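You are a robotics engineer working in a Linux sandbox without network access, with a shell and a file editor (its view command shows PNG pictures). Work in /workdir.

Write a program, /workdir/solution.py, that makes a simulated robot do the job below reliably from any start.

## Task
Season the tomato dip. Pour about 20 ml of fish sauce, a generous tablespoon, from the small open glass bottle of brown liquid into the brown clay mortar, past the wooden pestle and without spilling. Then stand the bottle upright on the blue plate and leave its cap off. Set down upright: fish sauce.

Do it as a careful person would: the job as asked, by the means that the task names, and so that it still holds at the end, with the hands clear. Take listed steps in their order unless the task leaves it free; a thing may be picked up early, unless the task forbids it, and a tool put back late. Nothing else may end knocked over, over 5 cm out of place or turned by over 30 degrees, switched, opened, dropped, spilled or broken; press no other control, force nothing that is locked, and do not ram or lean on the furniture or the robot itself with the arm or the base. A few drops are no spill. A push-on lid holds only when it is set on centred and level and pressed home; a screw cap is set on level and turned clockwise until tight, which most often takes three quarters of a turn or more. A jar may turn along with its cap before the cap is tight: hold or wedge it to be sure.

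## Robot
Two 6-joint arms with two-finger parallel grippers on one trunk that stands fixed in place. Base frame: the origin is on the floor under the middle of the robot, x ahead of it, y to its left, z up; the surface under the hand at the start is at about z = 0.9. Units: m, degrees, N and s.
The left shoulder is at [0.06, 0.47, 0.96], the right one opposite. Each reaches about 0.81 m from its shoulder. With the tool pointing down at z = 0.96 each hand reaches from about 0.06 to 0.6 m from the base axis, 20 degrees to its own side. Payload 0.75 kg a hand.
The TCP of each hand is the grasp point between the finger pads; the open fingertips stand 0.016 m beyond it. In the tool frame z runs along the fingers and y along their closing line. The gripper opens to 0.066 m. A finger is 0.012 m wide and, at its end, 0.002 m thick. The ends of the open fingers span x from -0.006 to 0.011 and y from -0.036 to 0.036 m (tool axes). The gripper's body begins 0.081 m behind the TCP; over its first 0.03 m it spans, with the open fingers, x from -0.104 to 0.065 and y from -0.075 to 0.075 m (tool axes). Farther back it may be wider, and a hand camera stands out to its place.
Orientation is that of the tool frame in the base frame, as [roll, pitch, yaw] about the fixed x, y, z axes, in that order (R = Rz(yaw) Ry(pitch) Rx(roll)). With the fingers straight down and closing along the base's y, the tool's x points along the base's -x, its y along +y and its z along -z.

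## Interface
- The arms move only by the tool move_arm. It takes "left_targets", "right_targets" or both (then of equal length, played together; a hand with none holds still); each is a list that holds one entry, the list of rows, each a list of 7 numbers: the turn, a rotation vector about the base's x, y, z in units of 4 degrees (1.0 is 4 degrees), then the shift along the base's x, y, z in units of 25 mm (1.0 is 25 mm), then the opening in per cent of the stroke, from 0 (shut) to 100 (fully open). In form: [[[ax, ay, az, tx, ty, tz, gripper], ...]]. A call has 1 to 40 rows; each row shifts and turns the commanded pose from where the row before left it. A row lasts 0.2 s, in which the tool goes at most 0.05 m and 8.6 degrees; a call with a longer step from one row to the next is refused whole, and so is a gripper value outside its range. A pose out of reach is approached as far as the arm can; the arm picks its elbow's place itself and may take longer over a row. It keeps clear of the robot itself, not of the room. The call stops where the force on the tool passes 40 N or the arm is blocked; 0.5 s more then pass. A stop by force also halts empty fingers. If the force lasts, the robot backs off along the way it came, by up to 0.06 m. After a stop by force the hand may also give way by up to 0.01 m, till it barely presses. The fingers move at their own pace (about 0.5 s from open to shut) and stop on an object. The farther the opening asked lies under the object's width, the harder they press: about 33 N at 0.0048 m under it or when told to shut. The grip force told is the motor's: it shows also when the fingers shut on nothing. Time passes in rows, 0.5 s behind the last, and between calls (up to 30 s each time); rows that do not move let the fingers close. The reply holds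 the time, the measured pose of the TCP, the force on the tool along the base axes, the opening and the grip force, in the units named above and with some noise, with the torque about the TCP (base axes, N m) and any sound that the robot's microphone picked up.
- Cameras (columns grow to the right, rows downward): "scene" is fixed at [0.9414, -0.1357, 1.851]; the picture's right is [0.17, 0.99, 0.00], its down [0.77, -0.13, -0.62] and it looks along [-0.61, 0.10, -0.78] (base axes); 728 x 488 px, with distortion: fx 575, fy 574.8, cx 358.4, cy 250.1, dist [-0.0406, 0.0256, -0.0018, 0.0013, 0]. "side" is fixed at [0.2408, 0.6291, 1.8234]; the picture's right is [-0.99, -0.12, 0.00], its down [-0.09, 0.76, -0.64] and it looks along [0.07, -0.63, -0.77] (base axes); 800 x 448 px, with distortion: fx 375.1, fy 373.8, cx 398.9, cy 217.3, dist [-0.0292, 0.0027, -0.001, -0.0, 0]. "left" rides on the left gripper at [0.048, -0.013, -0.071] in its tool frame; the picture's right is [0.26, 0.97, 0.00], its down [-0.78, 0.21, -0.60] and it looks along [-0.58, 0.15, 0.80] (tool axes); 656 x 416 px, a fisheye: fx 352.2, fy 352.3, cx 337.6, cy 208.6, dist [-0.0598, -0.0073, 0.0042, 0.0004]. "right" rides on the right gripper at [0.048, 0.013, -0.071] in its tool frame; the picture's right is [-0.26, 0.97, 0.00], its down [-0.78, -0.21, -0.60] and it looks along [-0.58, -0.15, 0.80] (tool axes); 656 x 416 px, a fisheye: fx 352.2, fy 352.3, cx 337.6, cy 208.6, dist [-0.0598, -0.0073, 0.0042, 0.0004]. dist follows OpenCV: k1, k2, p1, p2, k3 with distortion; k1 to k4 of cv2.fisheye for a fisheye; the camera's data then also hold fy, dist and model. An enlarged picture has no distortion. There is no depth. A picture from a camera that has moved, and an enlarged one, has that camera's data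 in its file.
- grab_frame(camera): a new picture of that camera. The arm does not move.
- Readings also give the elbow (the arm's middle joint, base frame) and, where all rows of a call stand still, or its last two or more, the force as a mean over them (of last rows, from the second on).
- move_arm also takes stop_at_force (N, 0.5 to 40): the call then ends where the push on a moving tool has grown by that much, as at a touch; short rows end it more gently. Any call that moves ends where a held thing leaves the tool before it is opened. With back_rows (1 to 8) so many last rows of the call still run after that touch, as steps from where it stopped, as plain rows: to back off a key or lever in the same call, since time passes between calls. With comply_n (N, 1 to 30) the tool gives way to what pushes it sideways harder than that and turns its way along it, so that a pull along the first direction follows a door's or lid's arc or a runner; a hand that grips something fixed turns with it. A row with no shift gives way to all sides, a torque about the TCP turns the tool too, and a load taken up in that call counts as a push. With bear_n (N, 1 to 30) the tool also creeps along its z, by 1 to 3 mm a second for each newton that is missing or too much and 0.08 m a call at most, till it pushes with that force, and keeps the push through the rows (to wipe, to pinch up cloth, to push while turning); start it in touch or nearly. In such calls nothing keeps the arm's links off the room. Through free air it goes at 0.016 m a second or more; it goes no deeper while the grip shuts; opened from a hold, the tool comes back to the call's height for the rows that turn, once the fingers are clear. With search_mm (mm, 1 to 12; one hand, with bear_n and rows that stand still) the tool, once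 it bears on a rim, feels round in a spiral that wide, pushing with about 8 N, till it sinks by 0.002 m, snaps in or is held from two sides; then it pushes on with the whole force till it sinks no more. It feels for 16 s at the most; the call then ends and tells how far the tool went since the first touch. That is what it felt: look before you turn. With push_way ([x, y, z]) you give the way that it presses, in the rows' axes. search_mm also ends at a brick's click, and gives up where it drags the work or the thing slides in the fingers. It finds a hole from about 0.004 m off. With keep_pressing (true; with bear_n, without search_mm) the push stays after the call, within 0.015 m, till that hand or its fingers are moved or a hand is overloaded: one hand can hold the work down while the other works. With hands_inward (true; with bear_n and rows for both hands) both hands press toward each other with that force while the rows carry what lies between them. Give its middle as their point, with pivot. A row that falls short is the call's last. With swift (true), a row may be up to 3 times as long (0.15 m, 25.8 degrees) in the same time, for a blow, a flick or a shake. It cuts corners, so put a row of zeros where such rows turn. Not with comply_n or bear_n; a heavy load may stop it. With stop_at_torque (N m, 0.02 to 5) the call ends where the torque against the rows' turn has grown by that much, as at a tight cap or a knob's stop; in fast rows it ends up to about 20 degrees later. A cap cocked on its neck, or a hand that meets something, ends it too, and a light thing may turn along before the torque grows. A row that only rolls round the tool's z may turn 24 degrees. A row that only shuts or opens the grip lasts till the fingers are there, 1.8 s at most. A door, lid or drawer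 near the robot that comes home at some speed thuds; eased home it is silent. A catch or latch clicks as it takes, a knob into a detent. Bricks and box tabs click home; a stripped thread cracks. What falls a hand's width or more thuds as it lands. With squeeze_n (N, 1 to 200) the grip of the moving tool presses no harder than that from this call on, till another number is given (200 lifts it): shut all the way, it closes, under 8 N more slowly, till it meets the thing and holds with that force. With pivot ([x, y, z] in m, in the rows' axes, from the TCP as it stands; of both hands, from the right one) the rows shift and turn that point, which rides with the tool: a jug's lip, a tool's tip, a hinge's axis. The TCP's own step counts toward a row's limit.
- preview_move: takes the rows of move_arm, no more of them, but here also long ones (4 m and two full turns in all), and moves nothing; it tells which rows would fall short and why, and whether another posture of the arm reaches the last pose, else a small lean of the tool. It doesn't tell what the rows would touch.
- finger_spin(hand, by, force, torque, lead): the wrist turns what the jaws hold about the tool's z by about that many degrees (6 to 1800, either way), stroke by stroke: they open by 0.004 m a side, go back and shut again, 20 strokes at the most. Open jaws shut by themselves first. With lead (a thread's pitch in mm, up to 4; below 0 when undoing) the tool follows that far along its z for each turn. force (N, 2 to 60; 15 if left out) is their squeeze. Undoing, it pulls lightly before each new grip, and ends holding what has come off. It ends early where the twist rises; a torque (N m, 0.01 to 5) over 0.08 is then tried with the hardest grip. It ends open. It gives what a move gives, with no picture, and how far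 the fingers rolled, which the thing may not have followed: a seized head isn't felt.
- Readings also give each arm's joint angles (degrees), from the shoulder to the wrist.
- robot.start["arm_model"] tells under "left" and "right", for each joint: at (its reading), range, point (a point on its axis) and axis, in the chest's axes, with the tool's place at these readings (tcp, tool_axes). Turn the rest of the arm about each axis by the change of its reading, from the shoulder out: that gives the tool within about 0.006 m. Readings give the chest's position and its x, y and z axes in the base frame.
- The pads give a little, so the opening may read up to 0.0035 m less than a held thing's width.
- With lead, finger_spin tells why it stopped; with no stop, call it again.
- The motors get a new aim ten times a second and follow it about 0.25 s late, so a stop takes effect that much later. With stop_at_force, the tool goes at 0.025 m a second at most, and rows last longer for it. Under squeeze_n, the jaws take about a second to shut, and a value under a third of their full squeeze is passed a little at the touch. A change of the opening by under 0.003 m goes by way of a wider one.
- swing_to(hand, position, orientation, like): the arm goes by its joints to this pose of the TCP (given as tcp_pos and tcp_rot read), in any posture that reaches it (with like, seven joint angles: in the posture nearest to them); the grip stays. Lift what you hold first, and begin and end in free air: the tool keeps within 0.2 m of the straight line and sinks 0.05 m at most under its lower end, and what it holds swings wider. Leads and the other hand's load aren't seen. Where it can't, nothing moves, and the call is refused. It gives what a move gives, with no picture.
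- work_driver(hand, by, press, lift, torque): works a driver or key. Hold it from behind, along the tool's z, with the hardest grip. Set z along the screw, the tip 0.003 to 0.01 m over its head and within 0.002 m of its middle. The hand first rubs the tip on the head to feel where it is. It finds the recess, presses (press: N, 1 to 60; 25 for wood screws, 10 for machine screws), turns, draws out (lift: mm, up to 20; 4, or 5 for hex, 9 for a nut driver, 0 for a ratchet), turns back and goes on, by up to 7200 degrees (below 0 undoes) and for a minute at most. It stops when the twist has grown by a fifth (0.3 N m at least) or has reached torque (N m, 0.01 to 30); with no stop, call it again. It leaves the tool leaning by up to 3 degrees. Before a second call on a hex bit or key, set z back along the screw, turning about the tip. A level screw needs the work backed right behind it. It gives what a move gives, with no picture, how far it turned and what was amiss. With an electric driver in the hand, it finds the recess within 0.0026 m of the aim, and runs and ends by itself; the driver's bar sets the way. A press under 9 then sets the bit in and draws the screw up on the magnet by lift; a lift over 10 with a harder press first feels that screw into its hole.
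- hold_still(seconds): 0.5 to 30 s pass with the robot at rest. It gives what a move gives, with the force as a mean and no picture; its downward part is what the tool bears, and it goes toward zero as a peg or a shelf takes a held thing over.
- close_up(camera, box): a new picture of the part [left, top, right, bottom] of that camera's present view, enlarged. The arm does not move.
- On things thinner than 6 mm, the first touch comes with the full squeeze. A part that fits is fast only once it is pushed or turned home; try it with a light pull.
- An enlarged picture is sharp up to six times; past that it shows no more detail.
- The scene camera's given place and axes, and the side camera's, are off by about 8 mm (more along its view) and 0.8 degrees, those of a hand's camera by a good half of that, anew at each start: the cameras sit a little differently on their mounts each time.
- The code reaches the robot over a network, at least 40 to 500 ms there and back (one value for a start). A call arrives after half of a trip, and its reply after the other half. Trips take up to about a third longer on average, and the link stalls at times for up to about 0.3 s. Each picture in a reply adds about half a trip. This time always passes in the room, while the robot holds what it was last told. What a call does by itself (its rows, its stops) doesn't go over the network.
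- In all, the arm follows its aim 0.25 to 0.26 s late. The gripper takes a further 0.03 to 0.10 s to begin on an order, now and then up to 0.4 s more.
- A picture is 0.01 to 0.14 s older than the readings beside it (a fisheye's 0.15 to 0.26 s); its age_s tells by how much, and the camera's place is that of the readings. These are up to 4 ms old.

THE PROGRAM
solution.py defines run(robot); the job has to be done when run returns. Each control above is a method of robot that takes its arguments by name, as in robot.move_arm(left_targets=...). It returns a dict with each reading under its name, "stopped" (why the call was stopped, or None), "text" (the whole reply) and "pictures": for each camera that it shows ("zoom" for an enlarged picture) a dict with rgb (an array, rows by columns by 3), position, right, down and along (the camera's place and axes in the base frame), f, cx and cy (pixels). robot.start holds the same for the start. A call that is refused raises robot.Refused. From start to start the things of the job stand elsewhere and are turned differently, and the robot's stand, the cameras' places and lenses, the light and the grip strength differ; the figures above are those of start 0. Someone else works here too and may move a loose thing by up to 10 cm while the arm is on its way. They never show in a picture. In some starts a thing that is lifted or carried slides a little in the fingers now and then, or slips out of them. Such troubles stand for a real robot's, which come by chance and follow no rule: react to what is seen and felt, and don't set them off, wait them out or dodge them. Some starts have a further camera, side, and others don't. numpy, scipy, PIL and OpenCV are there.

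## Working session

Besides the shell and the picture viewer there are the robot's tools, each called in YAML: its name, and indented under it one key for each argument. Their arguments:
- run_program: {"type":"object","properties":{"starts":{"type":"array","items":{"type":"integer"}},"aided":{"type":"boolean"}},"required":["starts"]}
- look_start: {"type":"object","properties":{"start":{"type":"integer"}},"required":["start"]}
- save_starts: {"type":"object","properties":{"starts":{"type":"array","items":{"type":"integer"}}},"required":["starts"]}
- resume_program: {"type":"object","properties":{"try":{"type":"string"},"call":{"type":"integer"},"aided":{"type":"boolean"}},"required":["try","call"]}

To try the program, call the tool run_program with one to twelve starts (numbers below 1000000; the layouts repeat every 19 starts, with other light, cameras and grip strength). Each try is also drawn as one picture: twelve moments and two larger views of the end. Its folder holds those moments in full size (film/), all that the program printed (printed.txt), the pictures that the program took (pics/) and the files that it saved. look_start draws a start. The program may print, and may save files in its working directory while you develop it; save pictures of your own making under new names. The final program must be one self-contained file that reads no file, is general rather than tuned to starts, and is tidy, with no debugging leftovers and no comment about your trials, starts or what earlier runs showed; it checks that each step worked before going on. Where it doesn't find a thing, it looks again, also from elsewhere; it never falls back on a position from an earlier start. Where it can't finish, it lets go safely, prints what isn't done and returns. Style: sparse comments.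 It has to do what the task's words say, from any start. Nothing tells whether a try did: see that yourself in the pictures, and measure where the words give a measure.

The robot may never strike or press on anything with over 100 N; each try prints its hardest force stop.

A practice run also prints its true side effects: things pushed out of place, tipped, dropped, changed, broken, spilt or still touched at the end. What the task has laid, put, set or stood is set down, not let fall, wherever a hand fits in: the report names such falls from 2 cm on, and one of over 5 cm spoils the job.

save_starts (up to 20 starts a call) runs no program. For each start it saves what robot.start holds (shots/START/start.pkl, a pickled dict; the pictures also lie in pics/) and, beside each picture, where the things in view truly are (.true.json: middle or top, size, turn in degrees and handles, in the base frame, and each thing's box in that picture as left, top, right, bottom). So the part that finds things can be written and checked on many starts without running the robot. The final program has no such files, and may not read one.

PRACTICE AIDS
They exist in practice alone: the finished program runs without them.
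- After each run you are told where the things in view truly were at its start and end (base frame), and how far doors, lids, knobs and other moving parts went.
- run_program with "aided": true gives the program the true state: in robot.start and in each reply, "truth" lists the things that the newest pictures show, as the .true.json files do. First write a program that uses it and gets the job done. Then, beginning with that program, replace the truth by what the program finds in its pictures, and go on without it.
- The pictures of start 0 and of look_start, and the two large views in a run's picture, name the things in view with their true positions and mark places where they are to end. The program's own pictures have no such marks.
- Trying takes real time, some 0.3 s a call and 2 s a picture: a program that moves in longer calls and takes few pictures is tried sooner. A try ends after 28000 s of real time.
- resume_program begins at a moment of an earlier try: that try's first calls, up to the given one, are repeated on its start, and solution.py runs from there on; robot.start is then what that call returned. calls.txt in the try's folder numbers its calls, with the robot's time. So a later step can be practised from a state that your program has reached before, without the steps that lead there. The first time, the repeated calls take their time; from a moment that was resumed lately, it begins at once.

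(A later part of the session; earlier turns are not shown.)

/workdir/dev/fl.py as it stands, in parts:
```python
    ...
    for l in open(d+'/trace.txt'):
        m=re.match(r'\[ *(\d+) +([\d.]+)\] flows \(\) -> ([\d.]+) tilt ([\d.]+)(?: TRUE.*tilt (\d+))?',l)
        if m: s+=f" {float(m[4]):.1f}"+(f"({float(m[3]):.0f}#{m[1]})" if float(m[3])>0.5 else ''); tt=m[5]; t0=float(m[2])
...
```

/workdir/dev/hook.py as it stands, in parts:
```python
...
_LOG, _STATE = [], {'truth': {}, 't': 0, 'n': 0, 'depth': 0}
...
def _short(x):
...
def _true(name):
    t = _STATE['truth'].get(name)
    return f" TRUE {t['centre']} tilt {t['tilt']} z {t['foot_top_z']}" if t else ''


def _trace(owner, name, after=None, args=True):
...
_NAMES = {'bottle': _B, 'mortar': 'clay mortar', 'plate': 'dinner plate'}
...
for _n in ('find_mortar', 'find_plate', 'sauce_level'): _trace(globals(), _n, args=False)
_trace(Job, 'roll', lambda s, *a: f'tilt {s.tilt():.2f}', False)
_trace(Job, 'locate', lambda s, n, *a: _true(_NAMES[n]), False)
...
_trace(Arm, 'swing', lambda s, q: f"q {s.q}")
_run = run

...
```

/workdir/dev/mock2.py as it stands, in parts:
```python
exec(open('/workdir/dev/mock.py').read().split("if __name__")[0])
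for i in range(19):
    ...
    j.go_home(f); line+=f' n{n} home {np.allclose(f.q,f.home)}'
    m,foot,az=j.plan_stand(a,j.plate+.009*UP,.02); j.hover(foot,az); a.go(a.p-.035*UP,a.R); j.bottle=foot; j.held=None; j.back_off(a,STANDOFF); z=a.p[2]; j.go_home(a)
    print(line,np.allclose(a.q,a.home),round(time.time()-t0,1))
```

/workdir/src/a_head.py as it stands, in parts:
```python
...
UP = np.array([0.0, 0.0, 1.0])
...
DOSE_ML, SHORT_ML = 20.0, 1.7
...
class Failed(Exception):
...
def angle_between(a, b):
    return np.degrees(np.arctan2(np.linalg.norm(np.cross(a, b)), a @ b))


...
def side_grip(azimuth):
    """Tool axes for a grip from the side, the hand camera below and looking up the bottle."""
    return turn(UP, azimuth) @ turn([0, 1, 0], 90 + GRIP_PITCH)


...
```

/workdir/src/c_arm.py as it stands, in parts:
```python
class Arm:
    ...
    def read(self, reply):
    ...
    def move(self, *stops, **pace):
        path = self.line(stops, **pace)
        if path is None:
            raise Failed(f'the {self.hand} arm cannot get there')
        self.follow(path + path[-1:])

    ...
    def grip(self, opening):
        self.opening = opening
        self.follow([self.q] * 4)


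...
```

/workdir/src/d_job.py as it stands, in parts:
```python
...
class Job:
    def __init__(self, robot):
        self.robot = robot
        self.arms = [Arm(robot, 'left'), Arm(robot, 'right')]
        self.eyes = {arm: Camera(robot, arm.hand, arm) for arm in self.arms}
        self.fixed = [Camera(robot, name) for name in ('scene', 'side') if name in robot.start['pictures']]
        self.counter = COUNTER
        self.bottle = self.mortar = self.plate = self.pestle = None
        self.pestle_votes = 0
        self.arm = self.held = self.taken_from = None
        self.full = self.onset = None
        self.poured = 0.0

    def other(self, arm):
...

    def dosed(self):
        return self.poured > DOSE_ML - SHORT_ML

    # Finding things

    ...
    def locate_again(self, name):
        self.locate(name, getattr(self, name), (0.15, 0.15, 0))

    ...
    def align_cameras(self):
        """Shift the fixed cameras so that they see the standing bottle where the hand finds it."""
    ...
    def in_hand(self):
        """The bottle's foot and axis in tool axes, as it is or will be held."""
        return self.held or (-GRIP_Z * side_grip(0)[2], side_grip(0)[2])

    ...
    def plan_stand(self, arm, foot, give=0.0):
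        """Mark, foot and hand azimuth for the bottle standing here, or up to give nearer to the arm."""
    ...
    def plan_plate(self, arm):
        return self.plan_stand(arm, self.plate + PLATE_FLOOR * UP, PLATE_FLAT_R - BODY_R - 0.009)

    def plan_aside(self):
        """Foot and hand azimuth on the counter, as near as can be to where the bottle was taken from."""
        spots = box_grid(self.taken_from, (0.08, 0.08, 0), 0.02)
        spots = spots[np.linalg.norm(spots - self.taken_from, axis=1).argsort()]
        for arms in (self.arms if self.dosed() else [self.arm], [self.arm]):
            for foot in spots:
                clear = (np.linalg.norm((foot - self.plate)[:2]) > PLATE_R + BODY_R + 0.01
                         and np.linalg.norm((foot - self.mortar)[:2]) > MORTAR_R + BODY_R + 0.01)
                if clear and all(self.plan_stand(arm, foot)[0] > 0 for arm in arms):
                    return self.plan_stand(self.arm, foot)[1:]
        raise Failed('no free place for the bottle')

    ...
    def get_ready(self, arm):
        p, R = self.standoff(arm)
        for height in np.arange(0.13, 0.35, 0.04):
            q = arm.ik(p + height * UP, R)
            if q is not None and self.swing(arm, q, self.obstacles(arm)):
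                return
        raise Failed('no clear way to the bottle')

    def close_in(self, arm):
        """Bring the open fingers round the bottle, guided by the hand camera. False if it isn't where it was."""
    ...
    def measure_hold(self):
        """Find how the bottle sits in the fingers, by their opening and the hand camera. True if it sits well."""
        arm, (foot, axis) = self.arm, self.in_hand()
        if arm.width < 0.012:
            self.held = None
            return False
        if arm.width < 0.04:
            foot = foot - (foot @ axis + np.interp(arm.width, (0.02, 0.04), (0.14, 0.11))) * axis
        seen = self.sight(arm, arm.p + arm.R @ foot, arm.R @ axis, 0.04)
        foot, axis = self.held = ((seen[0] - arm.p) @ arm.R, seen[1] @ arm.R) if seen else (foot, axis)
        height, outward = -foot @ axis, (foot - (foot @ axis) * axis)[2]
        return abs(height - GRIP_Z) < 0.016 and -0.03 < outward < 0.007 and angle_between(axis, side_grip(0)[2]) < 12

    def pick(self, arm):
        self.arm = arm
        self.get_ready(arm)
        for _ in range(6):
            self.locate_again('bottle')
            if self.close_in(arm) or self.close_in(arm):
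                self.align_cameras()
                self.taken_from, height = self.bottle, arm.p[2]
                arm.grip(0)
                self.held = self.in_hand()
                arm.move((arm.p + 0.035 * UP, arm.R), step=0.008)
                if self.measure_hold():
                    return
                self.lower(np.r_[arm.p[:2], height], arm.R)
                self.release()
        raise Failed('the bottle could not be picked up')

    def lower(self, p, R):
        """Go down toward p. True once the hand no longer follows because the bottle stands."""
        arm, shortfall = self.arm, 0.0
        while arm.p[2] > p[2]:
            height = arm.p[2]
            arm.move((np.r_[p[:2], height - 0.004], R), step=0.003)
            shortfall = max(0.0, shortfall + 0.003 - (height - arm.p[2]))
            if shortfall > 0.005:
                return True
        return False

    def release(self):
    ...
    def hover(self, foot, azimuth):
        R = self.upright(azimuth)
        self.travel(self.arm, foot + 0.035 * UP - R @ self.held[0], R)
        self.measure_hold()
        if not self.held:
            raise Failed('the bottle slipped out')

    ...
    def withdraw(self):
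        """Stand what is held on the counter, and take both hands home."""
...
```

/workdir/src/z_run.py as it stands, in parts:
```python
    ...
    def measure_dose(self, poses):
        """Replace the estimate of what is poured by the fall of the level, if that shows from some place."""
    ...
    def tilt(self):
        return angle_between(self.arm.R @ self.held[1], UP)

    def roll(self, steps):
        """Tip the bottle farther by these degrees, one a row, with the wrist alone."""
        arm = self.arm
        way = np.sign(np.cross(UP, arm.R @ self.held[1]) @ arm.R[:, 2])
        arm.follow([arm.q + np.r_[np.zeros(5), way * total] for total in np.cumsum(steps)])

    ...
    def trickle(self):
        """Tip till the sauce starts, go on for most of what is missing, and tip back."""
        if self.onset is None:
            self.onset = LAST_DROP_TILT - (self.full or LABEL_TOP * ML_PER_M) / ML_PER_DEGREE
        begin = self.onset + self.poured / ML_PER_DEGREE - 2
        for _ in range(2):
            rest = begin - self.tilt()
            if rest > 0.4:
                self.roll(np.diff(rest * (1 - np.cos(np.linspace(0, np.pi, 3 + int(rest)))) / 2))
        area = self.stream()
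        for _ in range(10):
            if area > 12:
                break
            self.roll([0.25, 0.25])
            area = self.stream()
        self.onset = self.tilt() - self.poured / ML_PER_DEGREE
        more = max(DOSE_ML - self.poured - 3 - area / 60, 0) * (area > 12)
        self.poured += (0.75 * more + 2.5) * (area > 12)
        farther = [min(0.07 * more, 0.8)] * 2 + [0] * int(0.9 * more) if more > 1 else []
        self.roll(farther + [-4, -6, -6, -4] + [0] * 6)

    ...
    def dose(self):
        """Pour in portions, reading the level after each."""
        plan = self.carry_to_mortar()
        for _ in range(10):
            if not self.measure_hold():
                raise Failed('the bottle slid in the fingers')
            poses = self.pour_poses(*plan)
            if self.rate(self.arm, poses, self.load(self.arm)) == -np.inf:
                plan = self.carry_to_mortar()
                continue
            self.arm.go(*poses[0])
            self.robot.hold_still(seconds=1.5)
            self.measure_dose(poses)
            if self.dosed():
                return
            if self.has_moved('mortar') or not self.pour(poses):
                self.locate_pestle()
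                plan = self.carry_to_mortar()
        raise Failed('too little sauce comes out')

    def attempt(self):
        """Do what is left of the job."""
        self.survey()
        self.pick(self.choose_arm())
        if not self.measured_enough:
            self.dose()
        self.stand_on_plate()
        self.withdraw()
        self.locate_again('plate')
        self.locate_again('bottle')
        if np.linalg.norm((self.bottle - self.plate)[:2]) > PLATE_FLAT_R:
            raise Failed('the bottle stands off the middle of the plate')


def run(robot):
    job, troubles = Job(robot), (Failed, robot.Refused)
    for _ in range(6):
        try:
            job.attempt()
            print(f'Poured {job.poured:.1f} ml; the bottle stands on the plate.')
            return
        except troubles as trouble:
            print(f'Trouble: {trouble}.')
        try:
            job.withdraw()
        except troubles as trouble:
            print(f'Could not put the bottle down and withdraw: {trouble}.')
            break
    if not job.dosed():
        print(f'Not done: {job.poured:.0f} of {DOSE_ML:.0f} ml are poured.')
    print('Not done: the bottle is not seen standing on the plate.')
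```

```bash
cd /workdir && cat > dev/ed.py <<'EOF'
def sub(path, old, new, n=1):
    s=open(path).read(); assert s.count(old)==n,(path,old[:60],s.count(old)); open(path,'w').write(s.replace(old,new))
def between(path, a, b, new):
    s=open(path).read(); i=s.index(a); j=s.index(b,i) if b else len(s); open(path,'w').write(s[:i]+new+s[j:])
A,B,C,J,Z,H=['/workdir/'+f for f in 'src/a_head.py src/b_vision.py src/c_arm.py src/d_job.py src/z_run.py dev/hook.py'.split()]
EOF
python3 - <<'EOF'
exec(open('/workdir/dev/ed.py').read())
sub(J,'''    def dosed(self):
        return self.poured > DOSE_ML - SHORT_ML

''','')
sub(J,'        self.poured = 0.0\n','        self.poured, self.dosed = 0.0, False\n')
sub(J,'self.dosed()','self.dosed',2)
sub(J,'''            self.held = None
            return False
''','''            self.bottle, self.held = np.r_[(arm.p + arm.R @ foot)[:2], self.counter], None
            return False
''')
between(J,'    def pick(','    def lower','''    def pick(self, arm):
        self.arm = arm
        self.get_ready(arm)
        self.locate_again('bottle')
        for _ in range(6):
            if self.close_in(arm):
                self.align_cameras()
                self.taken_from, height = self.bottle, arm.p[2]
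                arm.grip(0)
                self.held = self.in_hand()
                arm.move((arm.p + 0.035 * UP, arm.R), step=0.008)
                if self.measure_hold():
                    return
                self.lower(np.r_[arm.p[:2], height], arm.R)
                self.release()
                self.locate_again('bottle')
        raise Failed('the bottle could not be picked up')

''')
sub(Z,'self.roll([0.25, 0.25])','self.roll([0.25, 0.25, 0])')
sub(Z,'''            self.robot.hold_still(seconds=1.5)
            self.measure_dose(poses)
            if self.dosed():
                return
''','''            self.arm.read(self.robot.hold_still(seconds=1.5))
            self.measure_dose(poses)
            self.dosed = self.poured > DOSE_ML - SHORT_ML
            if self.dosed:
                return
''')
sub(Z,'self.measured_enough','self.dosed')
between(Z,'def run(',None,'''def run(robot):
    job, troubles = Job(robot), (Failed, robot.Refused)
    for _ in range(6):
        try:
            job.withdraw()
            job.attempt()
            print(f'Poured {job.poured:.1f} ml; the bottle stands on the plate.')
            return
        except troubles as trouble:
            print(f'Trouble: {trouble}.')
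    try:
        job.withdraw()
    except troubles as trouble:
        print(f'Could not withdraw: {trouble}.')
    if not job.dosed:
        print(f'Not done: {job.poured:.0f} of {DOSE_ML:.0f} ml are poured.')
    print('Not done: the bottle is not seen standing on the plate.')
''')
between(H,"_trace(Job, 'roll'","_run = run",'''_trace(Job, 'roll', lambda s, *a: f'tilt {s.tilt():.2f} rows {len(a[0])}', False)
_trace(Job, 'locate', lambda s, n, *a: f'{n} {getattr(s, n)}' + _true(_NAMES[n]), False)
_trace(Job, 'locate_pestle', lambda s: s.pestle)
_trace(Job, 'has_moved')
_trace(Job, 'choose_arm', lambda s: [a.work_branch for a in s.arms])
_trace(Job, 'sight', lambda s, a, *r: f"{_STATE['fit']} tcp {a.p}" + _true(_B), False)
_trace(Job, 'close_in', lambda s, a: f"trim {np.degrees(Rot.from_matrix(a.trim).as_rotvec())}")
_trace(Job, 'measure_hold', lambda s: (f"h {-s.held[0] @ s.held[1]:.4f} out {(s.held[0] - (s.held[0] @ s.held[1]) * s.held[1])[2]:.4f} lean {angle_between(s.held[1], side_grip(0)[2]):.1f}" if s.held else 'lost') + f" w {s.arm.width}")
_trace(Job, 'read_level', lambda s: f"{_STATE['fit']}" + _true(_B))
_trace(Job, 'measure_dose', lambda s, *a: f"poured {s.poured:.1f}", False)
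_trace(Job, 'stream', lambda s: f"tilt {s.tilt():.2f}" + _true(_B))
_trace(Job, 'lower', lambda s, p, R: f"over floor {s.arm.p[2] - p[2]:.4f}", False)
_trace(Job, 'release', lambda s, *a: f"at {s.bottle}")
_trace(Job, 'carry_to_mortar')
_trace(Job, 'plan_aside')
_trace(Arm, 'swing', lambda s, q: f"q {s.q}")
_spot = Job.spot_bottle
def _spot2(c, *a):
    out = _spot(c, *a)
    print(f"[{_STATE['n']:3d} {_STATE['t']:5.1f}] spot_bottle {c.name} {_short(out)} {_STATE['fit']}")
    return out
Job.spot_bottle = staticmethod(_spot2)
''')
EOF
sh build.sh hook && cat > dev/sm.py <<'EOF'
import sys,glob,re
for d in sorted(glob.glob(f'/workdir/runs/{sys.argv[1]}_*'),key=lambda d:int(d.split('start')[-1])):
    s=d.split('/')[-1]+': '; last=None
    for l in open(d+'/trace.txt'):
        m=re.match(r'\[ *(\d+) +([\d.]+)\] (\w+) .*?-> (.*)',l)
        if not m:
            if not l.startswith('['): s+=' «'+l.strip()[:90]+'»'
            continue
        n,name,out=m[1],m[3],m[4]
        if name=='choose_arm': s+=out.split()[0]+' '
        if name=='close_in' and out.startswith('False'): s+=f'again#{n} '
        if name=='sight' and out.startswith('None'): s+=f'UNSEEN#{n} '
        if name=='has_moved' and out.startswith('True'): s+=f'MOVED#{n} '
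        if name=='measure_hold':
            w=out.split(); h='lost' if 'lost' in out else (round(float(w[2])*1e3),round(float(w[4])*1e3),round(float(w[6])))
            if last is None or 'lost' in (h,last) or max(abs(a-b) for a,b in zip(h,last))>1: s+=f'hold#{n}{h}{"" if w[0]=="True" else "!"} '.replace(', ','/'); last=h
        if name=='stream':
            w=out.split(); k=globals().get('k',0)+1
            if float(w[0])>4: s+=f'{float(w[2]):.1f}({float(w[0]):.0f},{k}) '
        if name=='read_level' and out.startswith('None'): s+=f'NOLEVEL#{n} '
        if name=='measure_dose': s+='='+out.split()[-1]+' '; k=0
        if name=='lower': s+=f'low{out[0]}{float(out.split()[-1])*1e3:.0f} '
    print(s)
EOF
python3 - <<'EOF'
import re
s=open('/workdir/dev/mock2.py').read().replace("j.plan_stand(a,j.plate+.009*UP,.02); j.hover(foot,az)","j.plan_plate(a); j.measure_hold=lambda:True; j.hover(foot,az)")
open('/workdir/dev/mock2.py','w').write(s)
EOF
python3 dev/mock2.py | cut -c1-170
```

```text
1161 solution.py
 0 right -1 ready [ 0.25 -0.11  1.14] (160, 20, 1, 0.07) clr 0.023 view [0.38 0.15 1.35] [-30.   4.  57. 137. -59.  41.] fr 1.64 gap 0.174 n3 home True True 2.5
 1 right -1 ready [ 0.39 -0.01  1.14] (160, 10, 1, 0.07) clr 0.021 view [0.47 0.16 1.3 ] [ -21.   15.   54.  -54.   59. -126.] fr 1.53 gap 0.101 n3 home True True 2.4
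 2 right -1 ready [ 0.34 -0.07  1.14] (160, 10, 1, 0.07) clr 0.021 view [0.42 0.12 1.3 ] [ -31.   11.   59.  -46.   51. -133.] fr 1.71 gap 0.105 n2 home True True 2.5
 3 right -1 ready [ 0.28 -0.09  1.14] (160, 20, 1, 0.07) clr 0.023 view [0.37 0.15 1.35] [-31.   4.  57. 138. -58.  40.] fr 1.65 gap 0.166 n3 home True True 2.6
 4 right -1 ready [ 0.41 -0.    1.14] (160, 10, 1, 0.07) clr 0.021 view [0.47 0.16 1.3 ] [ -22.   16.   53.  -53.   59. -126.] fr 1.50 gap 0.099 n3 home True True 2.4
 5 right -1 ready [ 0.33 -0.04  1.14] (160, 20, 1, 0.07) clr 0.023 view [0.37 0.18 1.35] [ -31.   -3.   66.  -37.   52. -132.] fr 1.96 gap 0.144 n3 home True True 2.4
 6 left 1 ready [0.34 0.16 1.14] (160, 10, 1, 0.07) clr 0.021 view [0.35 0.02 1.36] [ 59.  28.  24.   2.  54. 164.] fr 0.34 gap 0.101 n1 home True True 2.5
 7 left 1 ready [0.37 0.17 1.14] (160, 10, 1, 0.07) clr 0.021 view [0.35 0.02 1.36] [ 59.  26.  27.   1.  53. 164.] fr 0.34 gap 0.106 n1 home True True 2.5
 8 left 1 ready [0.31 0.14 1.14] (160, 20, 1, 0.07) clr 0.023 view [0.32 0.03 1.35] [ 58.  25.  30.  17.  55. 138.] fr 0.55 gap 0.096 n1 home True True 2.5
 9 right -1 ready [ 0.3  -0.07  1.14] (160, 20, 1, 0.07) clr 0.023 view [0.37 0.15 1.35] [-30.   3.  58. 137. -59.  41.] fr 1.67 gap 0.172 n3 home True True 2.5
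10 left 1 ready [0.35 0.16 1.14] (160, 10, 1, 0.07) clr 0.021 view [0.35 0.02 1.36] [ 58.  27.  25.   2.  54. 164.] fr 0.37 gap 0.105 n1 home True True 2.6
11 right -1 ready [ 0.31 -0.07  1.14] (160, 20, 1, 0.07) clr 0.023 view [0.38 0.16 1.36] [ -29.    4.   55.  -43.   61. -140.] fr 1.54 gap 0.181 n3 home True True 2.5
12 right -1 ready [ 0.35 -0.12  1.14] (160, 10, 1, 0.07) clr 0.021 view [0.43 0.05 1.31] [ -43.   18.   51.  -26.   41. -140.] fr 1.40 gap 0.086 n2 home True True 2.4
13 right -1 ready [ 0.25 -0.16  1.14] (160, 20, 1, 0.07) clr 0.023 view [0.32 0.09 1.36] [ -45.    5.   53.  -32.   55. -124.] fr 1.49 gap 0.163 n3 home True True 2.5
14 right -1 ready [ 0.35 -0.1   1.14] (160, 10, 1, 0.07) clr 0.021 view [0.42 0.06 1.31] [ -39.   18.   49.  -37.   49. -142.] fr 1.31 gap 0.104 n2 home True True 2.6
15 right -1 ready [ 0.34 -0.05  1.14] (160, 10, 1, 0.07) clr 0.021 view [0.42 0.12 1.31] [ -31.   11.   58.  -46.   53. -133.] fr 1.67 gap 0.110 n2 home True True 2.6
16 right -1 ready [ 0.33 -0.07  1.14] (160, 10, 1, 0.07) clr 0.021 view [0.42 0.12 1.31] [ -32.   10.   60.  -46.   52. -133.] fr 1.74 gap 0.107 n2 home True True 2.6
17 right -1 ready [ 0.3  -0.1   1.14] (160, 20, 1, 0.07) clr 0.023 view [0.43 0.12 1.31] [ -31.   12.   57.  -47.   52. -132.] fr 1.64 gap 0.117 n2 home True True 2.5
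18 right -1 ready [ 0.33 -0.09  1.14] (160, 10, 1, 0.07) clr 0.021 view [0.41 0.13 1.36] [ -35.    8.   52.  -32.   51. -137.] fr 1.46 gap 0.142 n3 home True True 2.5
```

run_program:
  starts: [39,42,44,47,48,51]
  aided: true

```text
start 39: the program ran to its end; ended at 342 s after 266 calls; force stops 0; side effects: none; picture: runs/010_start39/film.png
truly, at the start (base frame, m): fish sauce bottle middle [0.512, -0.01, 0.986], turned -101.0 degrees; clay mortar middle [0.52, -0.2, 0.981], turned -90.0 degrees; dinner plate middle [0.428, 0.234, 0.912], turned -3.0 degrees; spring onion slice middle [0.501, -0.22, 0.951], turned 153.0 degrees; spring onion slice middle [0.49, -0.213, 0.945], turned -137.0 degrees; spring onion slice middle [0.478, -0.198, 0.95], turned -135.0 degrees; roasted garlic clove middle [0.474, -0.199, 0.944], turned -108.0 degrees; roasted shallot piece middle [0.505, -0.225, 0.937], turned -6.0 degrees; roasted shallot piece middle [0.485, -0.203, 0.937], turned -31.0 degrees; roasted shallot piece middle [0.473, -0.182, 0.953], turned -108.0 degrees; spring onion slice middle [0.486, -0.186, 0.948], turned -168.0 degrees; spring onion slice middle [0.528, -0.222, 0.938], turned -105.0 degrees; roasted garlic clove middle [0.494, -0.19, 0.939], turned -131.0 degrees; roasted shallot piece middle [0.485, -0.167, 0.951], turned 48.0 degrees; roasted shallot piece middle [0.546, -0.226, 0.935], turned -5.0 degrees; wooden pestle middle [0.579, -0.173, 1.058], turned -168.0 degrees
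truly, at the end (base frame, m): fish sauce bottle middle [0.423, 0.234, 0.993], turned -86.0 degrees; clay mortar middle [0.52, -0.2, 0.981], turned -90.0 degrees; dinner plate middle [0.428, 0.234, 0.912], turned -3.0 degrees; spring onion slice middle [0.503, -0.221, 0.95], turned 150.0 degrees; spring onion slice middle [0.491, -0.213, 0.943], turned -144.0 degrees; spring onion slice middle [0.485, -0.206, 0.945], turned -112.0 degrees; roasted garlic clove middle [0.475, -0.198, 0.943], turned -110.0 degrees; roasted shallot piece middle [0.506, -0.225, 0.936], turned -6.0 degrees; roasted shallot piece middle [0.473, -0.183, 0.951], turned -105.0 degrees; spring onion slice middle [0.486, -0.187, 0.947], turned 180.0 degrees; spring onion slice middle [0.528, -0.222, 0.937], turned -104.0 degrees; roasted garlic clove middle [0.494, -0.19, 0.939], turned -131.0 degrees; roasted shallot piece middle [0.546, -0.226, 0.935], turned -6.0 degrees; roasted shallot piece middle [0.486, -0.166, 0.95], turned 46.0 degrees; wooden pestle middle [0.579, -0.173, 1.057], turned -168.0 degrees; kitchen scale tare button middle [0.634, 0.36, 0.919], slid to -0.0 (shut 0.0, open 0.002)
truly, parts that move: kitchen scale tare button slides from 0 (shut) to 2 (open) mm: -0 at the start, -0 to -0 on the way, -0 at the end
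Trouble: the right arm does not reach the plate.
Poured 21.0 ml; the bottle stands on the plate.
END 266 340.4 cpu 14.515315796

start 42: the program ran to its end; ended at 248 s after 161 calls; force stops 0; side effects: none; picture: runs/010_start42/film.png
truly, at the start (base frame, m): fish sauce bottle middle [0.539, 0.009, 0.986], turned -6.0 degrees; clay mortar middle [0.52, -0.2, 0.981], turned -90.0 degrees; dinner plate middle [0.407, 0.242, 0.912], turned -172.0 degrees; spring onion slice middle [0.478, -0.22, 0.946], turned -126.0 degrees; spring onion slice middle [0.501, -0.22, 0.951], turned 153.0 degrees; roasted garlic clove middle [0.474, -0.199, 0.944], turned -108.0 degrees; roasted shallot piece middle [0.485, -0.203, 0.937], turned -31.0 degrees; roasted shallot piece middle [0.473, -0.182, 0.953], turned -108.0 degrees; spring onion slice middle [0.486, -0.186, 0.948], turned -168.0 degrees; roasted shallot piece middle [0.485, -0.167, 0.951], turned 48.0 degrees; wooden pestle middle [0.579, -0.173, 1.058], turned -168.0 degrees; kitchen scale tare button middle [0.634, 0.36, 0.919], slid to -0.0 (shut 0.0, open 0.002)
truly, at the end (base frame, m): fish sauce bottle middle [0.398, 0.223, 0.993], turned 41.0 degrees; clay mortar middle [0.52, -0.2, 0.981], turned -90.0 degrees; dinner plate middle [0.407, 0.242, 0.912], turned -172.0 degrees; roasted shallot piece middle [0.474, -0.185, 0.948], turned -105.0 degrees; spring onion slice middle [0.485, -0.192, 0.946], turned -175.0 degrees; roasted shallot piece middle [0.492, -0.204, 0.934], turned -23.0 degrees; roasted shallot piece middle [0.488, -0.169, 0.946], turned 45.0 degrees; wooden pestle middle [0.579, -0.173, 1.057], turned -168.0 degrees; kitchen scale tare button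 middle [0.634, 0.36, 0.919], slid to -0.0 (shut 0.0, open 0.002); top drawer middle [0.547, -0.4, 0.779], slid to 0.0 (shut 0.0, open 0.475)
truly, parts that move: kitchen scale tare button slides from 0 (shut) to 2 (open) mm: -0 at the start, -0 to -0 on the way, -0 at the end; top drawer slides from 0 (shut) to 475 (open) mm: 0 at the start, 0 to 0 on the way, 0 at the end
Poured 19.5 ml; the bottle stands on the plate.
END 161 246.4 cpu 10.188762839

start 44: the program ran to its end; ended at 522 s after 492 calls; force stops 0; side effects: none; picture: runs/010_start44/film.png
truly, at the start (base frame, m): fish sauce bottle middle [0.46, 0.129, 0.986], turned 72.0 degrees; clay mortar middle [0.47, -0.05, 0.981], turned -90.0 degrees; dinner plate middle [0.41, 0.32, 0.912], turned -90.0 degrees; kitchen scale tare button middle [0.584, 0.51, 0.919], slid to -0.0 (shut 0.0, open 0.002)
truly, at the end (base frame, m): fish sauce bottle middle [0.418, 0.315, 0.993], turned 107.0 degrees; clay mortar middle [0.47, -0.05, 0.981], turned -90.0 degrees; dinner plate middle [0.41, 0.32, 0.912], turned -90.0 degrees; kitchen scale tare button middle [0.584, 0.51, 0.919], slid to -0.0 (shut 0.0, open 0.002); tongs middle [0.686, 0.435, 0.915], turned 2.0 degrees; kitchen scale middle [0.67, 0.565, 0.909], turned -90.0 degrees
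truly, parts that move: kitchen scale tare button slides from 0 (shut) to 2 (open) mm: -0 at the start, -0 to -0 on the way, -0 at the end
The level does not show; going by the pouring time.
Trouble: too little sauce comes out.
The level does not show; going by the pouring time.
Poured 19.9 ml; the bottle stands on the plate.
END 492 521.6 cpu 26.349339798

start 47: the program ran to its end; ended at 185 s after 153 calls; force stops 0; side effects: none; picture: runs/010_start47/film.png
truly, at the start (base frame, m): fish sauce bottle middle [0.43, -0.082, 0.986], turned -22.0 degrees; clay mortar middle [0.47, -0.25, 0.981], turned -90.0 degrees; dinner plate middle [0.358, 0.195, 0.912], turned 7.0 degrees; spring onion slice middle [0.451, -0.27, 0.951], turned 153.0 degrees; roasted shallot piece middle [0.455, -0.275, 0.937], turned -6.0 degrees; roasted shallot piece middle [0.423, -0.232, 0.953], turned -108.0 degrees; roasted shallot piece middle [0.435, -0.253, 0.937], turned -31.0 degrees; spring onion slice middle [0.481, -0.283, 0.937], turned -93.0 degrees; spring onion slice middle [0.436, -0.236, 0.948], turned -168.0 degrees; roasted shallot piece middle [0.476, -0.283, 0.931], turned -16.0 degrees; spring onion slice middle [0.478, -0.272, 0.938], turned -105.0 degrees; roasted garlic clove middle [0.444, -0.24, 0.939], turned -131.0 degrees; wooden pestle middle [0.529, -0.223, 1.058], turned -168.0 degrees; roasted shallot piece middle [0.435, -0.217, 0.951], turned 48.0 degrees; roasted chilli middle [0.46, -0.254, 0.927], turned -7.0 degrees; roasted shallot piece middle [0.496, -0.276, 0.935], turned -5.0 degrees
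truly, at the end (base frame, m): fish sauce bottle middle [0.348, 0.2, 0.993], turned 14.0 degrees; clay mortar middle [0.47, -0.25, 0.981], turned -90.0 degrees; dinner plate middle [0.358, 0.195, 0.912], turned 7.0 degrees; spring onion slice middle [0.471, -0.29, 0.94], turned -172.0 degrees; roasted garlic clove middle [0.441, -0.253, 0.94], turned -29.0 degrees; roasted shallot piece middle [0.424, -0.235, 0.949], turned -104.0 degrees; roasted shallot piece middle [0.468, -0.276, 0.937], turned -134.0 degrees; spring onion slice middle [0.436, -0.239, 0.947], turned 168.0 degrees; wooden pestle middle [0.529, -0.223, 1.057], turned -168.0 degrees; roasted shallot piece middle [0.435, -0.218, 0.95], turned 46.0 degrees; roasted shallot piece middle [0.494, -0.27, 0.935], turned -139.0 degrees; roasted shallot piece middle [0.448, -0.218, 0.943], turned 54.0 degrees; kitchen scale tare button middle [0.584, 0.31, 0.919], slid to -0.0 (shut 0.0, open 0.002); top drawer middle [0.497, -0.45, 0.779], slid to 0.0 (shut 0.0, open 0.475)
truly, parts that move: kitchen scale tare button slides from 0 (shut) to 2 (open) mm: -0 at the start, -0 to -0 on the way, -0 at the end; top drawer slides from 0 (shut) to 475 (open) mm: 0 at the start, 0 to 0 on the way, 0 at the end
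Poured 18.6 ml; the bottle stands on the plate.
END 153 183.6 cpu 9.327362387

start 48: the program ran to its end; ended at 364 s after 305 calls; force stops 0; side effects: none; picture: runs/010_start48/film.png
truly, at the start (base frame, m): fish sauce bottle middle [0.468, 0.118, 0.986], turned -58.0 degrees; clay mortar middle [0.47, -0.05, 0.981], turned -90.0 degrees; dinner plate middle [0.363, 0.332, 0.912], turned -9.0 degrees; kitchen scale tare button middle [0.584, 0.51, 0.919], slid to -0.0 (shut 0.0, open 0.002)
truly, at the end (base frame, m): fish sauce bottle middle [0.366, 0.329, 0.993], turned -20.0 degrees; clay mortar middle [0.47, -0.05, 0.981], turned -90.0 degrees; dinner plate middle [0.363, 0.332, 0.912], turned -9.0 degrees; kitchen scale tare button middle [0.584, 0.51, 0.919], slid to -0.0 (shut 0.0, open 0.002); tongs middle [0.686, 0.435, 0.915], turned 2.0 degrees; kitchen scale middle [0.67, 0.565, 0.909], turned -90.0 degrees
truly, parts that move: kitchen scale tare button slides from 0 (shut) to 2 (open) mm: -0 at the start, -0 to -0 on the way, -0 at the end
The level does not show; going by the pouring time.
Trouble: the bottle slid in the fingers.
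Poured 18.8 ml; the bottle stands on the plate.
END 305 362.7 cpu 17.238376605

start 51: the program ran to its end; ended at 503 s after 352 calls; force stops 0; side effects: none; picture: runs/010_start51/film.png
truly, at the start (base frame, m): fish sauce bottle middle [0.367, -0.131, 0.986], turned -42.0 degrees; clay mortar middle [0.47, -0.3, 0.981], turned -90.0 degrees; dinner plate middle [0.358, 0.117, 0.912], turned 177.0 degrees; spring onion slice middle [0.436, -0.286, 0.948], turned -168.0 degrees; wooden pestle middle [0.529, -0.273, 1.058], turned -168.0 degrees; roasted shallot piece middle [0.435, -0.267, 0.951], turned 48.0 degrees; roasted shallot piece middle [0.448, -0.268, 0.944], turned 56.0 degrees; kitchen scale tare button middle [0.584, 0.26, 0.919], slid to -0.0 (shut 0.0, open 0.002); top drawer middle [0.497, -0.5, 0.779], slid to 0.0 (shut 0.0, open 0.475)
truly, at the end (base frame, m): fish sauce bottle middle [0.351, 0.117, 0.993], turned -28.0 degrees; clay mortar middle [0.47, -0.3, 0.981], turned -90.0 degrees; dinner plate middle [0.358, 0.117, 0.912], turned 177.0 degrees; wooden pestle middle [0.529, -0.273, 1.056], turned -168.0 degrees; roasted shallot piece middle [0.434, -0.268, 0.95], turned 51.0 degrees; roasted shallot piece middle [0.447, -0.268, 0.943], turned 51.0 degrees; top drawer middle [0.497, -0.5, 0.779], slid to 0.0 (shut 0.0, open 0.475); kitchen scale tare button middle [0.584, 0.26, 0.919], slid to -0.0 (shut 0.0, open 0.002)
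truly, parts that move: kitchen scale tare button slides from 0 (shut) to 2 (open) mm: -0 at the start, -0 to -0 on the way, -0 at the end; top drawer slides from 0 (shut) to 475 (open) mm: 0 at the start, 0 to 0 on the way, 0 at the end
Poured 19.5 ml; the bottle stands on the plate.
END 352 500.9 cpu 17.506972103
```

```bash
cd /workdir && python3 dev/sm.py 010
```

```text
010_start39: right hold#33(79/-2/1) =0.0 84.4(65,6) =7.2 85.8(116,7) hold#115(81/-3/1) =16.3 87.6(299,5) hold#146(90/-10/2) =21.0  «Trouble: the right arm does not reach the plate.»lowT22 left again#190 hold#215(106/-3/0)! lowT26 hold#245(77/-2/2) hold#250(77/-4/1) lowT26  «Poured 21.0 ml; the bottle stands on the plate.» «END 266 340.4 cpu 14.515315796»
010_start42: right hold#29(78/-3/2) =0.0 85.3(149,8) =15.6 86.7(94,5) =17.7 86.5(99,3) =19.5 hold#140(80/-4/2) lowT23  «Poured 19.5 ml; the bottle stands on the plate.» «END 161 246.4 cpu 10.188762839»
010_start44: left again#17 hold#40(80/1/1)  «The level does not show; going by the pouring time.»=0.0 hold#92(81/-1/1) =0.0 =0.2 84.4(46,6) =7.8 85.7(41,7) =13.2 86.0(43,5) =13.9 86.4(35,5) =15.0 86.4(86,6) =16.8 84.2(664,1) =17.2 86.6(24,11) =17.4 87.0(20,7)  «Trouble: too little sauce comes out.»MOVED#413 lowT26 left hold#461(79/0/0)  «The level does not show; going by the pouring time.»=19.9 lowT21  «Poured 19.9 ml; the bottle stands on the plate.» «END 492 521.6 cpu 26.349339798»
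010_start47: right hold#37(82/-1/2) =0.0 85.7(186,10) =14.7 87.2(252,4) =18.6 lowT21  «Poured 18.6 ml; the bottle stands on the plate.» «END 153 183.6 cpu 9.327362387»
010_start48: left hold#33(81/-3/0) =0.0 81.9(12,2) 84.5(19,8) hold#79(84/-9/2) =9.8 86.0(34,7) hold#117(89/-13/5) =11.9 87.3(62,9) hold#161(89/-16/11) NOLEVEL#166 NOLEVEL#169  «The level does not show; going by the pouring time.»=17.5 89.4(40,10) hold#211(90/-20/16)!  «Trouble: the bottle slid in the fingers.»hold#221(90/-20/22)! lowT24 left hold#263(80/-4/1) =18.8 hold#282(82/-8/2) lowT18  «Poured 18.8 ml; the bottle stands on the plate.» «END 305 362.7 cpu 17.238376605»
010_start51: right again#18 hold#41(82/-3/2) =0.0 =0.5 85.8(112,4) =9.0 86.7(75,5) =11.2 87.5(123,6) =13.0 87.5(132,5) =14.8 87.1(54,3) =15.6 87.9(97,7) =18.1 85.7(241,1) =17.7 87.7(92,9) =19.5 lowT23  «Poured 19.5 ml; the bottle stands on the plate.» «END 352 500.9 cpu 17.506972103»
```

```bash
cd /workdir && grep -v "find_mortar\|spot_bottle\|\] roll\|find_plate\|sauce_level" runs/010_start44/trace.txt | sed -n '14,62p' | cut -c1-190; echo ...; grep -B8 "has_moved.*True" runs/010_start44/trace.txt | cut -c1-170;  grep "swing" runs/010_start44/trace.txt | cut -c1-150
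```

```text
[ 35  32.4] sight  -> ([0.4664 0.1469 0.8967] [0.0209 0.0024 0.9998]) [0.0278 0.6944 0.6071] tcp [0.4688 0.1465 0.9765] TRUE [0.46, 0.129, 0.986] tilt 0 z [0.9, 1.073]
[ 35  32.4] close_in ( left) -> True trim [-0.407  -0.4712  1.6833]
[ 40  37.3] sight  -> ([0.467  0.1464 0.927 ] [ 0.0176 -0.0162  0.9997]) [0.     0.7778 0.6071] tcp [0.4675 0.1441 1.0065] TRUE [0.458, 0.127, 1.016] tilt 1 z [0.928, 1.103]
[ 40  37.3] measure_hold () -> True h 0.0795 out 0.0007 lean 0.6 w 0.0488
[ 41  37.3] locate  -> None mortar [ 0.48   -0.029   0.8967] TRUE [0.47, -0.05, 0.981] tilt 0 z [0.9, 1.062]
[ 47  45.0] locate  -> None mortar [ 0.48   -0.029   0.8967] TRUE [0.47, -0.05, 0.981] tilt 0 z [0.9, 1.062]
[ 47  45.0] has_moved ( mortar) -> False 
[ 47  45.0] carry_to_mortar () -> (160 10 1 0.0700) 
[ 48  45.0] sight  -> ([0.4501 0.2016 1.0412] [ 0.0055 -0.0047  1.    ]) [0.     0.75   0.6071] tcp [0.4508 0.2003 1.1215] TRUE [0.445, 0.187, 1.135] tilt 2 z [1.048, 1.223]
[ 48  45.0] measure_hold () -> True h 0.0803 out -0.0001 lean 0.9 w 0.0488
The level does not show; going by the pouring time.
[ 50  48.6] measure_dose  -> None poured 0.0
[ 51  48.6] locate  -> None mortar [ 0.48   -0.029   0.8967] TRUE [0.47, -0.05, 0.981] tilt 0 z [0.9, 1.062]
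[ 51  48.6] has_moved ( mortar) -> False 
[ 55  55.2] locate  -> None mortar [ 0.475  -0.035   0.8967] TRUE [0.47, -0.05, 0.981] tilt 0 z [0.9, 1.062]
[ 55  55.2] has_moved ( mortar) -> False 
[ 59  59.9] stream () -> 0.0000 tilt 76.71 TRUE [0.44, 0.072, 1.134] tilt 76 z [1.084, 1.185]
[ 62  61.5] stream () -> 0.0000 tilt 77.17 TRUE [0.44, 0.072, 1.135] tilt 77 z [1.085, 1.185]
[ 65  63.1] stream () -> 0.0000 tilt 77.68 TRUE [0.44, 0.072, 1.135] tilt 77 z [1.085, 1.184]
[ 68  64.7] stream () -> 0.0000 tilt 78.06 TRUE [0.44, 0.072, 1.134] tilt 78 z [1.086, 1.183]
[ 71  66.3] stream () -> 0.0000 tilt 78.77 TRUE [0.44, 0.072, 1.134] tilt 79 z [1.087, 1.182]
[ 74  67.9] stream () -> 0.0000 tilt 79.35 TRUE [0.44, 0.072, 1.134] tilt 79 z [1.087, 1.181]
[ 77  69.5] stream () -> 0.0000 tilt 80.01 TRUE [0.44, 0.072, 1.134] tilt 80 z [1.088, 1.18]
[ 80  71.1] stream () -> 0.0000 tilt 79.93 TRUE [0.44, 0.072, 1.134] tilt 80 z [1.088, 1.18]
[ 83  72.7] stream () -> 0.0000 tilt 80.52 TRUE [0.44, 0.072, 1.134] tilt 80 z [1.089, 1.179]
[ 86  74.3] stream () -> 0.0000 tilt 81.00 TRUE [0.44, 0.072, 1.133] tilt 81 z [1.089, 1.178]
[ 89  75.9] stream () -> 0.0000 tilt 81.49 TRUE [0.44, 0.072, 1.133] tilt 81 z [1.089, 1.177]
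[ 92  84.0] sight  -> ([0.4473 0.2004 1.0427] [ 0.0022 -0.0059  1.    ]) [0.0278 0.75   0.6071] tcp [0.4483 0.1992 1.1236] TRUE [0.443, 0.186, 1.137] tilt 2 z [1.05, 1.225]
[ 92  84.0] measure_hold () -> True h 0.0809 out -0.0007 lean 1.1 w 0.0488
[ 96  91.4] swing (right [ 59.3663  36.4717  23.0153   0.9269  46.285  164.4072]) -> None q [ 59.1319  36.5644  24.1242   1.1024  46.7395 163.8922]
[ 98  91.4] read_level () -> 0.0700 [0.1111 0.2778 0.9286] TRUE [0.445, 0.183, 1.138] tilt 2 z [1.05, 1.225]
[ 98  91.4] measure_dose  -> None poured 0.0
[ 99  91.4] locate  -> None mortar [ 0.48   -0.029   0.8967] TRUE [0.47, -0.05, 0.981] tilt 0 z [0.9, 1.062]
[ 99  91.4] has_moved ( mortar) -> False 
[106 101.4] locate  -> None mortar [ 0.475  -0.035   0.8967] TRUE [0.47, -0.05, 0.981] tilt 0 z [0.9, 1.062]
[106 101.4] has_moved ( mortar) -> False 
[109 105.6] stream () -> 0.0000 tilt 79.30 TRUE [0.434, 0.07, 1.138] tilt 79 z [1.091, 1.184]
[112 107.2] stream () -> 1.5794 tilt 79.76 TRUE [0.435, 0.07, 1.139] tilt 80 z [1.092, 1.185]
[115 108.8] stream () -> 0.0000 tilt 79.96 TRUE [0.435, 0.07, 1.139] tilt 80 z [1.093, 1.185]
[118 110.4] stream () -> 0.0000 tilt 80.64 TRUE [0.435, 0.07, 1.139] tilt 80 z [1.094, 1.184]
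[121 112.0] stream () -> 0.0000 tilt 81.42 TRUE [0.435, 0.07, 1.138] tilt 81 z [1.094, 1.183]
[124 113.6] stream () -> 0.0000 tilt 81.51 TRUE [0.435, 0.07, 1.139] tilt 81 z [1.095, 1.182]
[127 115.2] stream () -> 0.0000 tilt 82.10 TRUE [0.435, 0.069, 1.138] tilt 82 z [1.095, 1.181]
[130 116.8] stream () -> 0.0000 tilt 82.19 TRUE [0.435, 0.069, 1.138] tilt 82 z [1.096, 1.181]
[133 118.4] stream () -> 0.0000 tilt 82.95 TRUE [0.435, 0.069, 1.138] tilt 83 z [1.096, 1.18]
[136 120.0] stream () -> 0.0000 tilt 83.75 TRUE [0.435, 0.07, 1.138] tilt 84 z [1.097, 1.179]
[139 121.6] stream () -> 0.0000 tilt 83.85 TRUE [0.435, 0.07, 1.138] tilt 84 z [1.097, 1.179]
[142 129.8] sight  -> ([0.4471 0.2008 1.0406] [0.011  0.0024 0.9999]) [0.0833 0.7778 0.6071] tcp [0.4494 0.2006 1.1221] TRUE [0.444, 0.187, 1.136] tilt 2 z [1.048, 1.223]
[142 129.8] measure_hold () -> True h 0.0815 out -0.0013 lean 1.3 w 0.0488
...
Trouble: too little sauce comes out.
[411 419.8] sight  -> ([0.4462 0.1989 1.0373] [ 0.0144 -0.0188  0.9997]) [0.1111 0.8056 0.6071] tcp [0.449  0.1971 1.1191] TRUE [0.443, 0.183, 1.132] tilt 2 z [1.045, 1.2
[411 419.8] measure_hold () -> True h 0.0818 out -0.0015 lean 1.4 w 0.0487
[412 419.8] find_mortar  -> ([ 0.48   -0.029   0.8967] 0.8457845) 
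[412 419.8] locate  -> None mortar [ 0.48   -0.029   0.8967] TRUE [0.47, -0.05, 0.981] tilt 0 z [0.9, 1.062]
[412 419.8] has_moved ( mortar) -> False 
[413 419.8] find_plate  -> ([0.416  0.336  0.8967] 0.73267084) 
[413 419.8] locate  -> None plate [0.416  0.336  0.8967] TRUE [0.41, 0.32, 0.912] tilt 0 z [0.9, 0.925]
[413 419.8] has_moved ( plate) -> True 
[  7   6.8] swing (left [-70.3293  -2.2746 106.913   83.2409  53.4744 -98.0158]) -> None q [-70.1962  -2.1655 106.5464  82.3628  53.888  -97.4049]
[ 96  91.4] swing (right [ 59.3663  36.4717  23.0153   0.9269  46.285  164.4072]) -> None q [ 59.1319  36.5644  24.1242   1.1024  46.7395 163.8922]
[414 423.4] swing (right [ -0.0362  -8.0738  79.4924   0.1066 108.8812   0.1983]) -> None q [  0.3654  -6.8484  79.4482   0.0094 108.5002   0.4683]
[435 455.6] swing (left [ -0.0348  -8.0917  79.6646   0.1048 108.7274  -0.1011]) -> None q [ -0.2208  -6.8856  80.6346   0.4052 108.3534  -0.293 ]
[442 462.5] swing (left [-67.955   -6.1469 110.8174  83.1405  50.7171 -99.0788]) -> None q [-67.9693  -6.0882 110.5995  82.5085  51.3615 -98.8809]
[489 521.6] swing (left [ -0.0348  -8.0917  79.6646   0.1048 108.7274  -0.1011]) -> None q [ -0.2049  -6.7389  80.534    0.2942 108.6072  -0.4106]
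```

```bash
cd /workdir && grep "stream\|\] roll\|measure_dose" runs/010_start51/trace.txt | sed -e 's/TRUE.*tilt/true/' -e 's/ z \[.*//' -e 's/-> None//' -e 's/() ->//' | awk '/roll/ && $NF==3 {next} {printf "%s | ", $0} /measure_dose/{print ""}' | sed -e 's/  */ /g' -e 's/stream //g' -e 's/tilt //g' | cut -c1-700
```

```text
[ 52 64.8] measure_dose poured 0.0 | 
[ 60 81.9] roll 80.47 rows 17 | [ 63 83.3] 0.0000 81.39 true 80 | [ 66 86.0] 0.0000 81.66 true 80 | [ 69 88.5] 0.0000 82.51 true 81 | [ 72 91.0] 0.0000 82.78 true 81 | [ 75 93.4] 0.0000 82.88 true 81 | [ 78 96.0] 0.0000 83.99 true 83 | [ 81 98.5] 0.0000 84.29 true 83 | [ 84 101.0] 0.0000 84.56 true 83 | [ 87 103.5] 0.0000 85.47 true 84 | [ 90 106.1] 0.0000 85.49 true 84 | [ 93 108.6] 0.0000 86.31 true 85 | [ 94 112.5] roll 66.44 rows 10 | [100 122.3] measure_dose poured 0.5 | 
[107 138.6] roll 83.27 rows 20 | [110 140.0] 0.0000 84.41 true 83 | [113 142.7] 0.0000 84.97 true 84 | [116 145.1] 0.0000 85.39 true 84 | [119 147.7] 112.4866 85.78 true 84 | [120 154.5] roll 67.66 rows 25 | [126 164.6] measure_dose poured 9.0 | 
[131 178.5] roll 84.41 rows 20 | [133 178.5] 0.0000 84.41 true 83 | [136 181.1] 0.0000 85.33 true 84 | [139 183.7] 0.0000 85.43 true 84 | [142 186.1] 0.0000 85.85 true 84 | [145 188.7] 75.1328 86.74 true 85 | [146 194.2] roll 68.23 rows 18 | [153 205.3] measure_dose poured 11.2 | 
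[160 221.7] roll 84.77 rows 20 | [162 221.7] 0.3422 84.77 true 83 | [165 224.3] 0.0000 85.23 true 84 | [168 226.9] 0.0000 85.62 true 84 | [171 229.4] 0.0000 86.32 true 85 | [174 232.0] 0.0000 86.62 true 85 | [177 234.6] 123.1474 87.49 true 86 | [178 239.4] roll 67.94 rows 15 | [184 249.4] measure_dose poured 13.0 | 
[190 264.9] roll 85.82 rows 21 | [192 264.9] 0.0000 85.82 true 84 | [195 267.5] 0.0000 86.01 true 85 | [198 270.1] 0.0000 86.50 true 85 | [201 272.6] 0.0000 86.70 true 85 | [204 275.2] 131.6262 87.48 true 86 | [205 279.7] roll 68.43 rows 13 | [211 289.7] measure_dose poured 14.8 | 
[216 304.0] roll 85.23 rows 21 | [217 305.3] roll 85.94 rows 2 | [219 305.3] 0.0000 85.94 true 85 | [222 307.9] 0.6219 86.66 true 85 | [225 310.4] 54.1089 87.11 true 86 | [226 314.8] roll 68.25 rows 13 | [233 325.9] measure_dose poured 15.6 | 
[238 340.0] roll 85.02 rows 21 | [240 340.0] 0.0000 85.02 true 84 | [243 342.4] 0.0000 85.41 true 84 | [246 345.1] 0.0000 85.61 true 84 | [249 347.5] 0.0000 86.50 true 85 | [252 350.0] 0.0000 86.99 true 86 | [255 352.5] 0.4626 87.38 true 86 | [258 355.1] 96.9874 87.87 true 86 | [259 359.0] roll 68.22 rows 10 | [265 369.0] measure_dose poured 18.1 | 
[273 387.1] roll 85.50 rows 22 | [274 388.4] roll 85.67 rows 2 | [276 388.4] 240.7896 85.67 true 84 | [277 392.3] roll 66.61 rows 10 | [283 402.1] measure_dose poured 17.7 | 
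[288 416.0] roll 83.43 rows 20 | [290 416.0] 0.0000 83.43 true 82 | [293 418.5] 0.0000 83.68 true 82 | [296 420.9] 0.0309 84.63 true 83 | [299 423.5] 0.0000 84.75 true 83 | [302 426.0] 0.0000 85.50 true 84 | [305 428.6] 0.0000 85.89 true 84 | [308 431.1] 0.0000 86.50 true 85 | [311 433.6] 0.0000 87.11 true 86 | [314 436.1] 91.9055 87.71 true 86 | [315 440.1] roll 67.76 rows 10 | [323 452.5] measure_dose poured 19.5 | 
```

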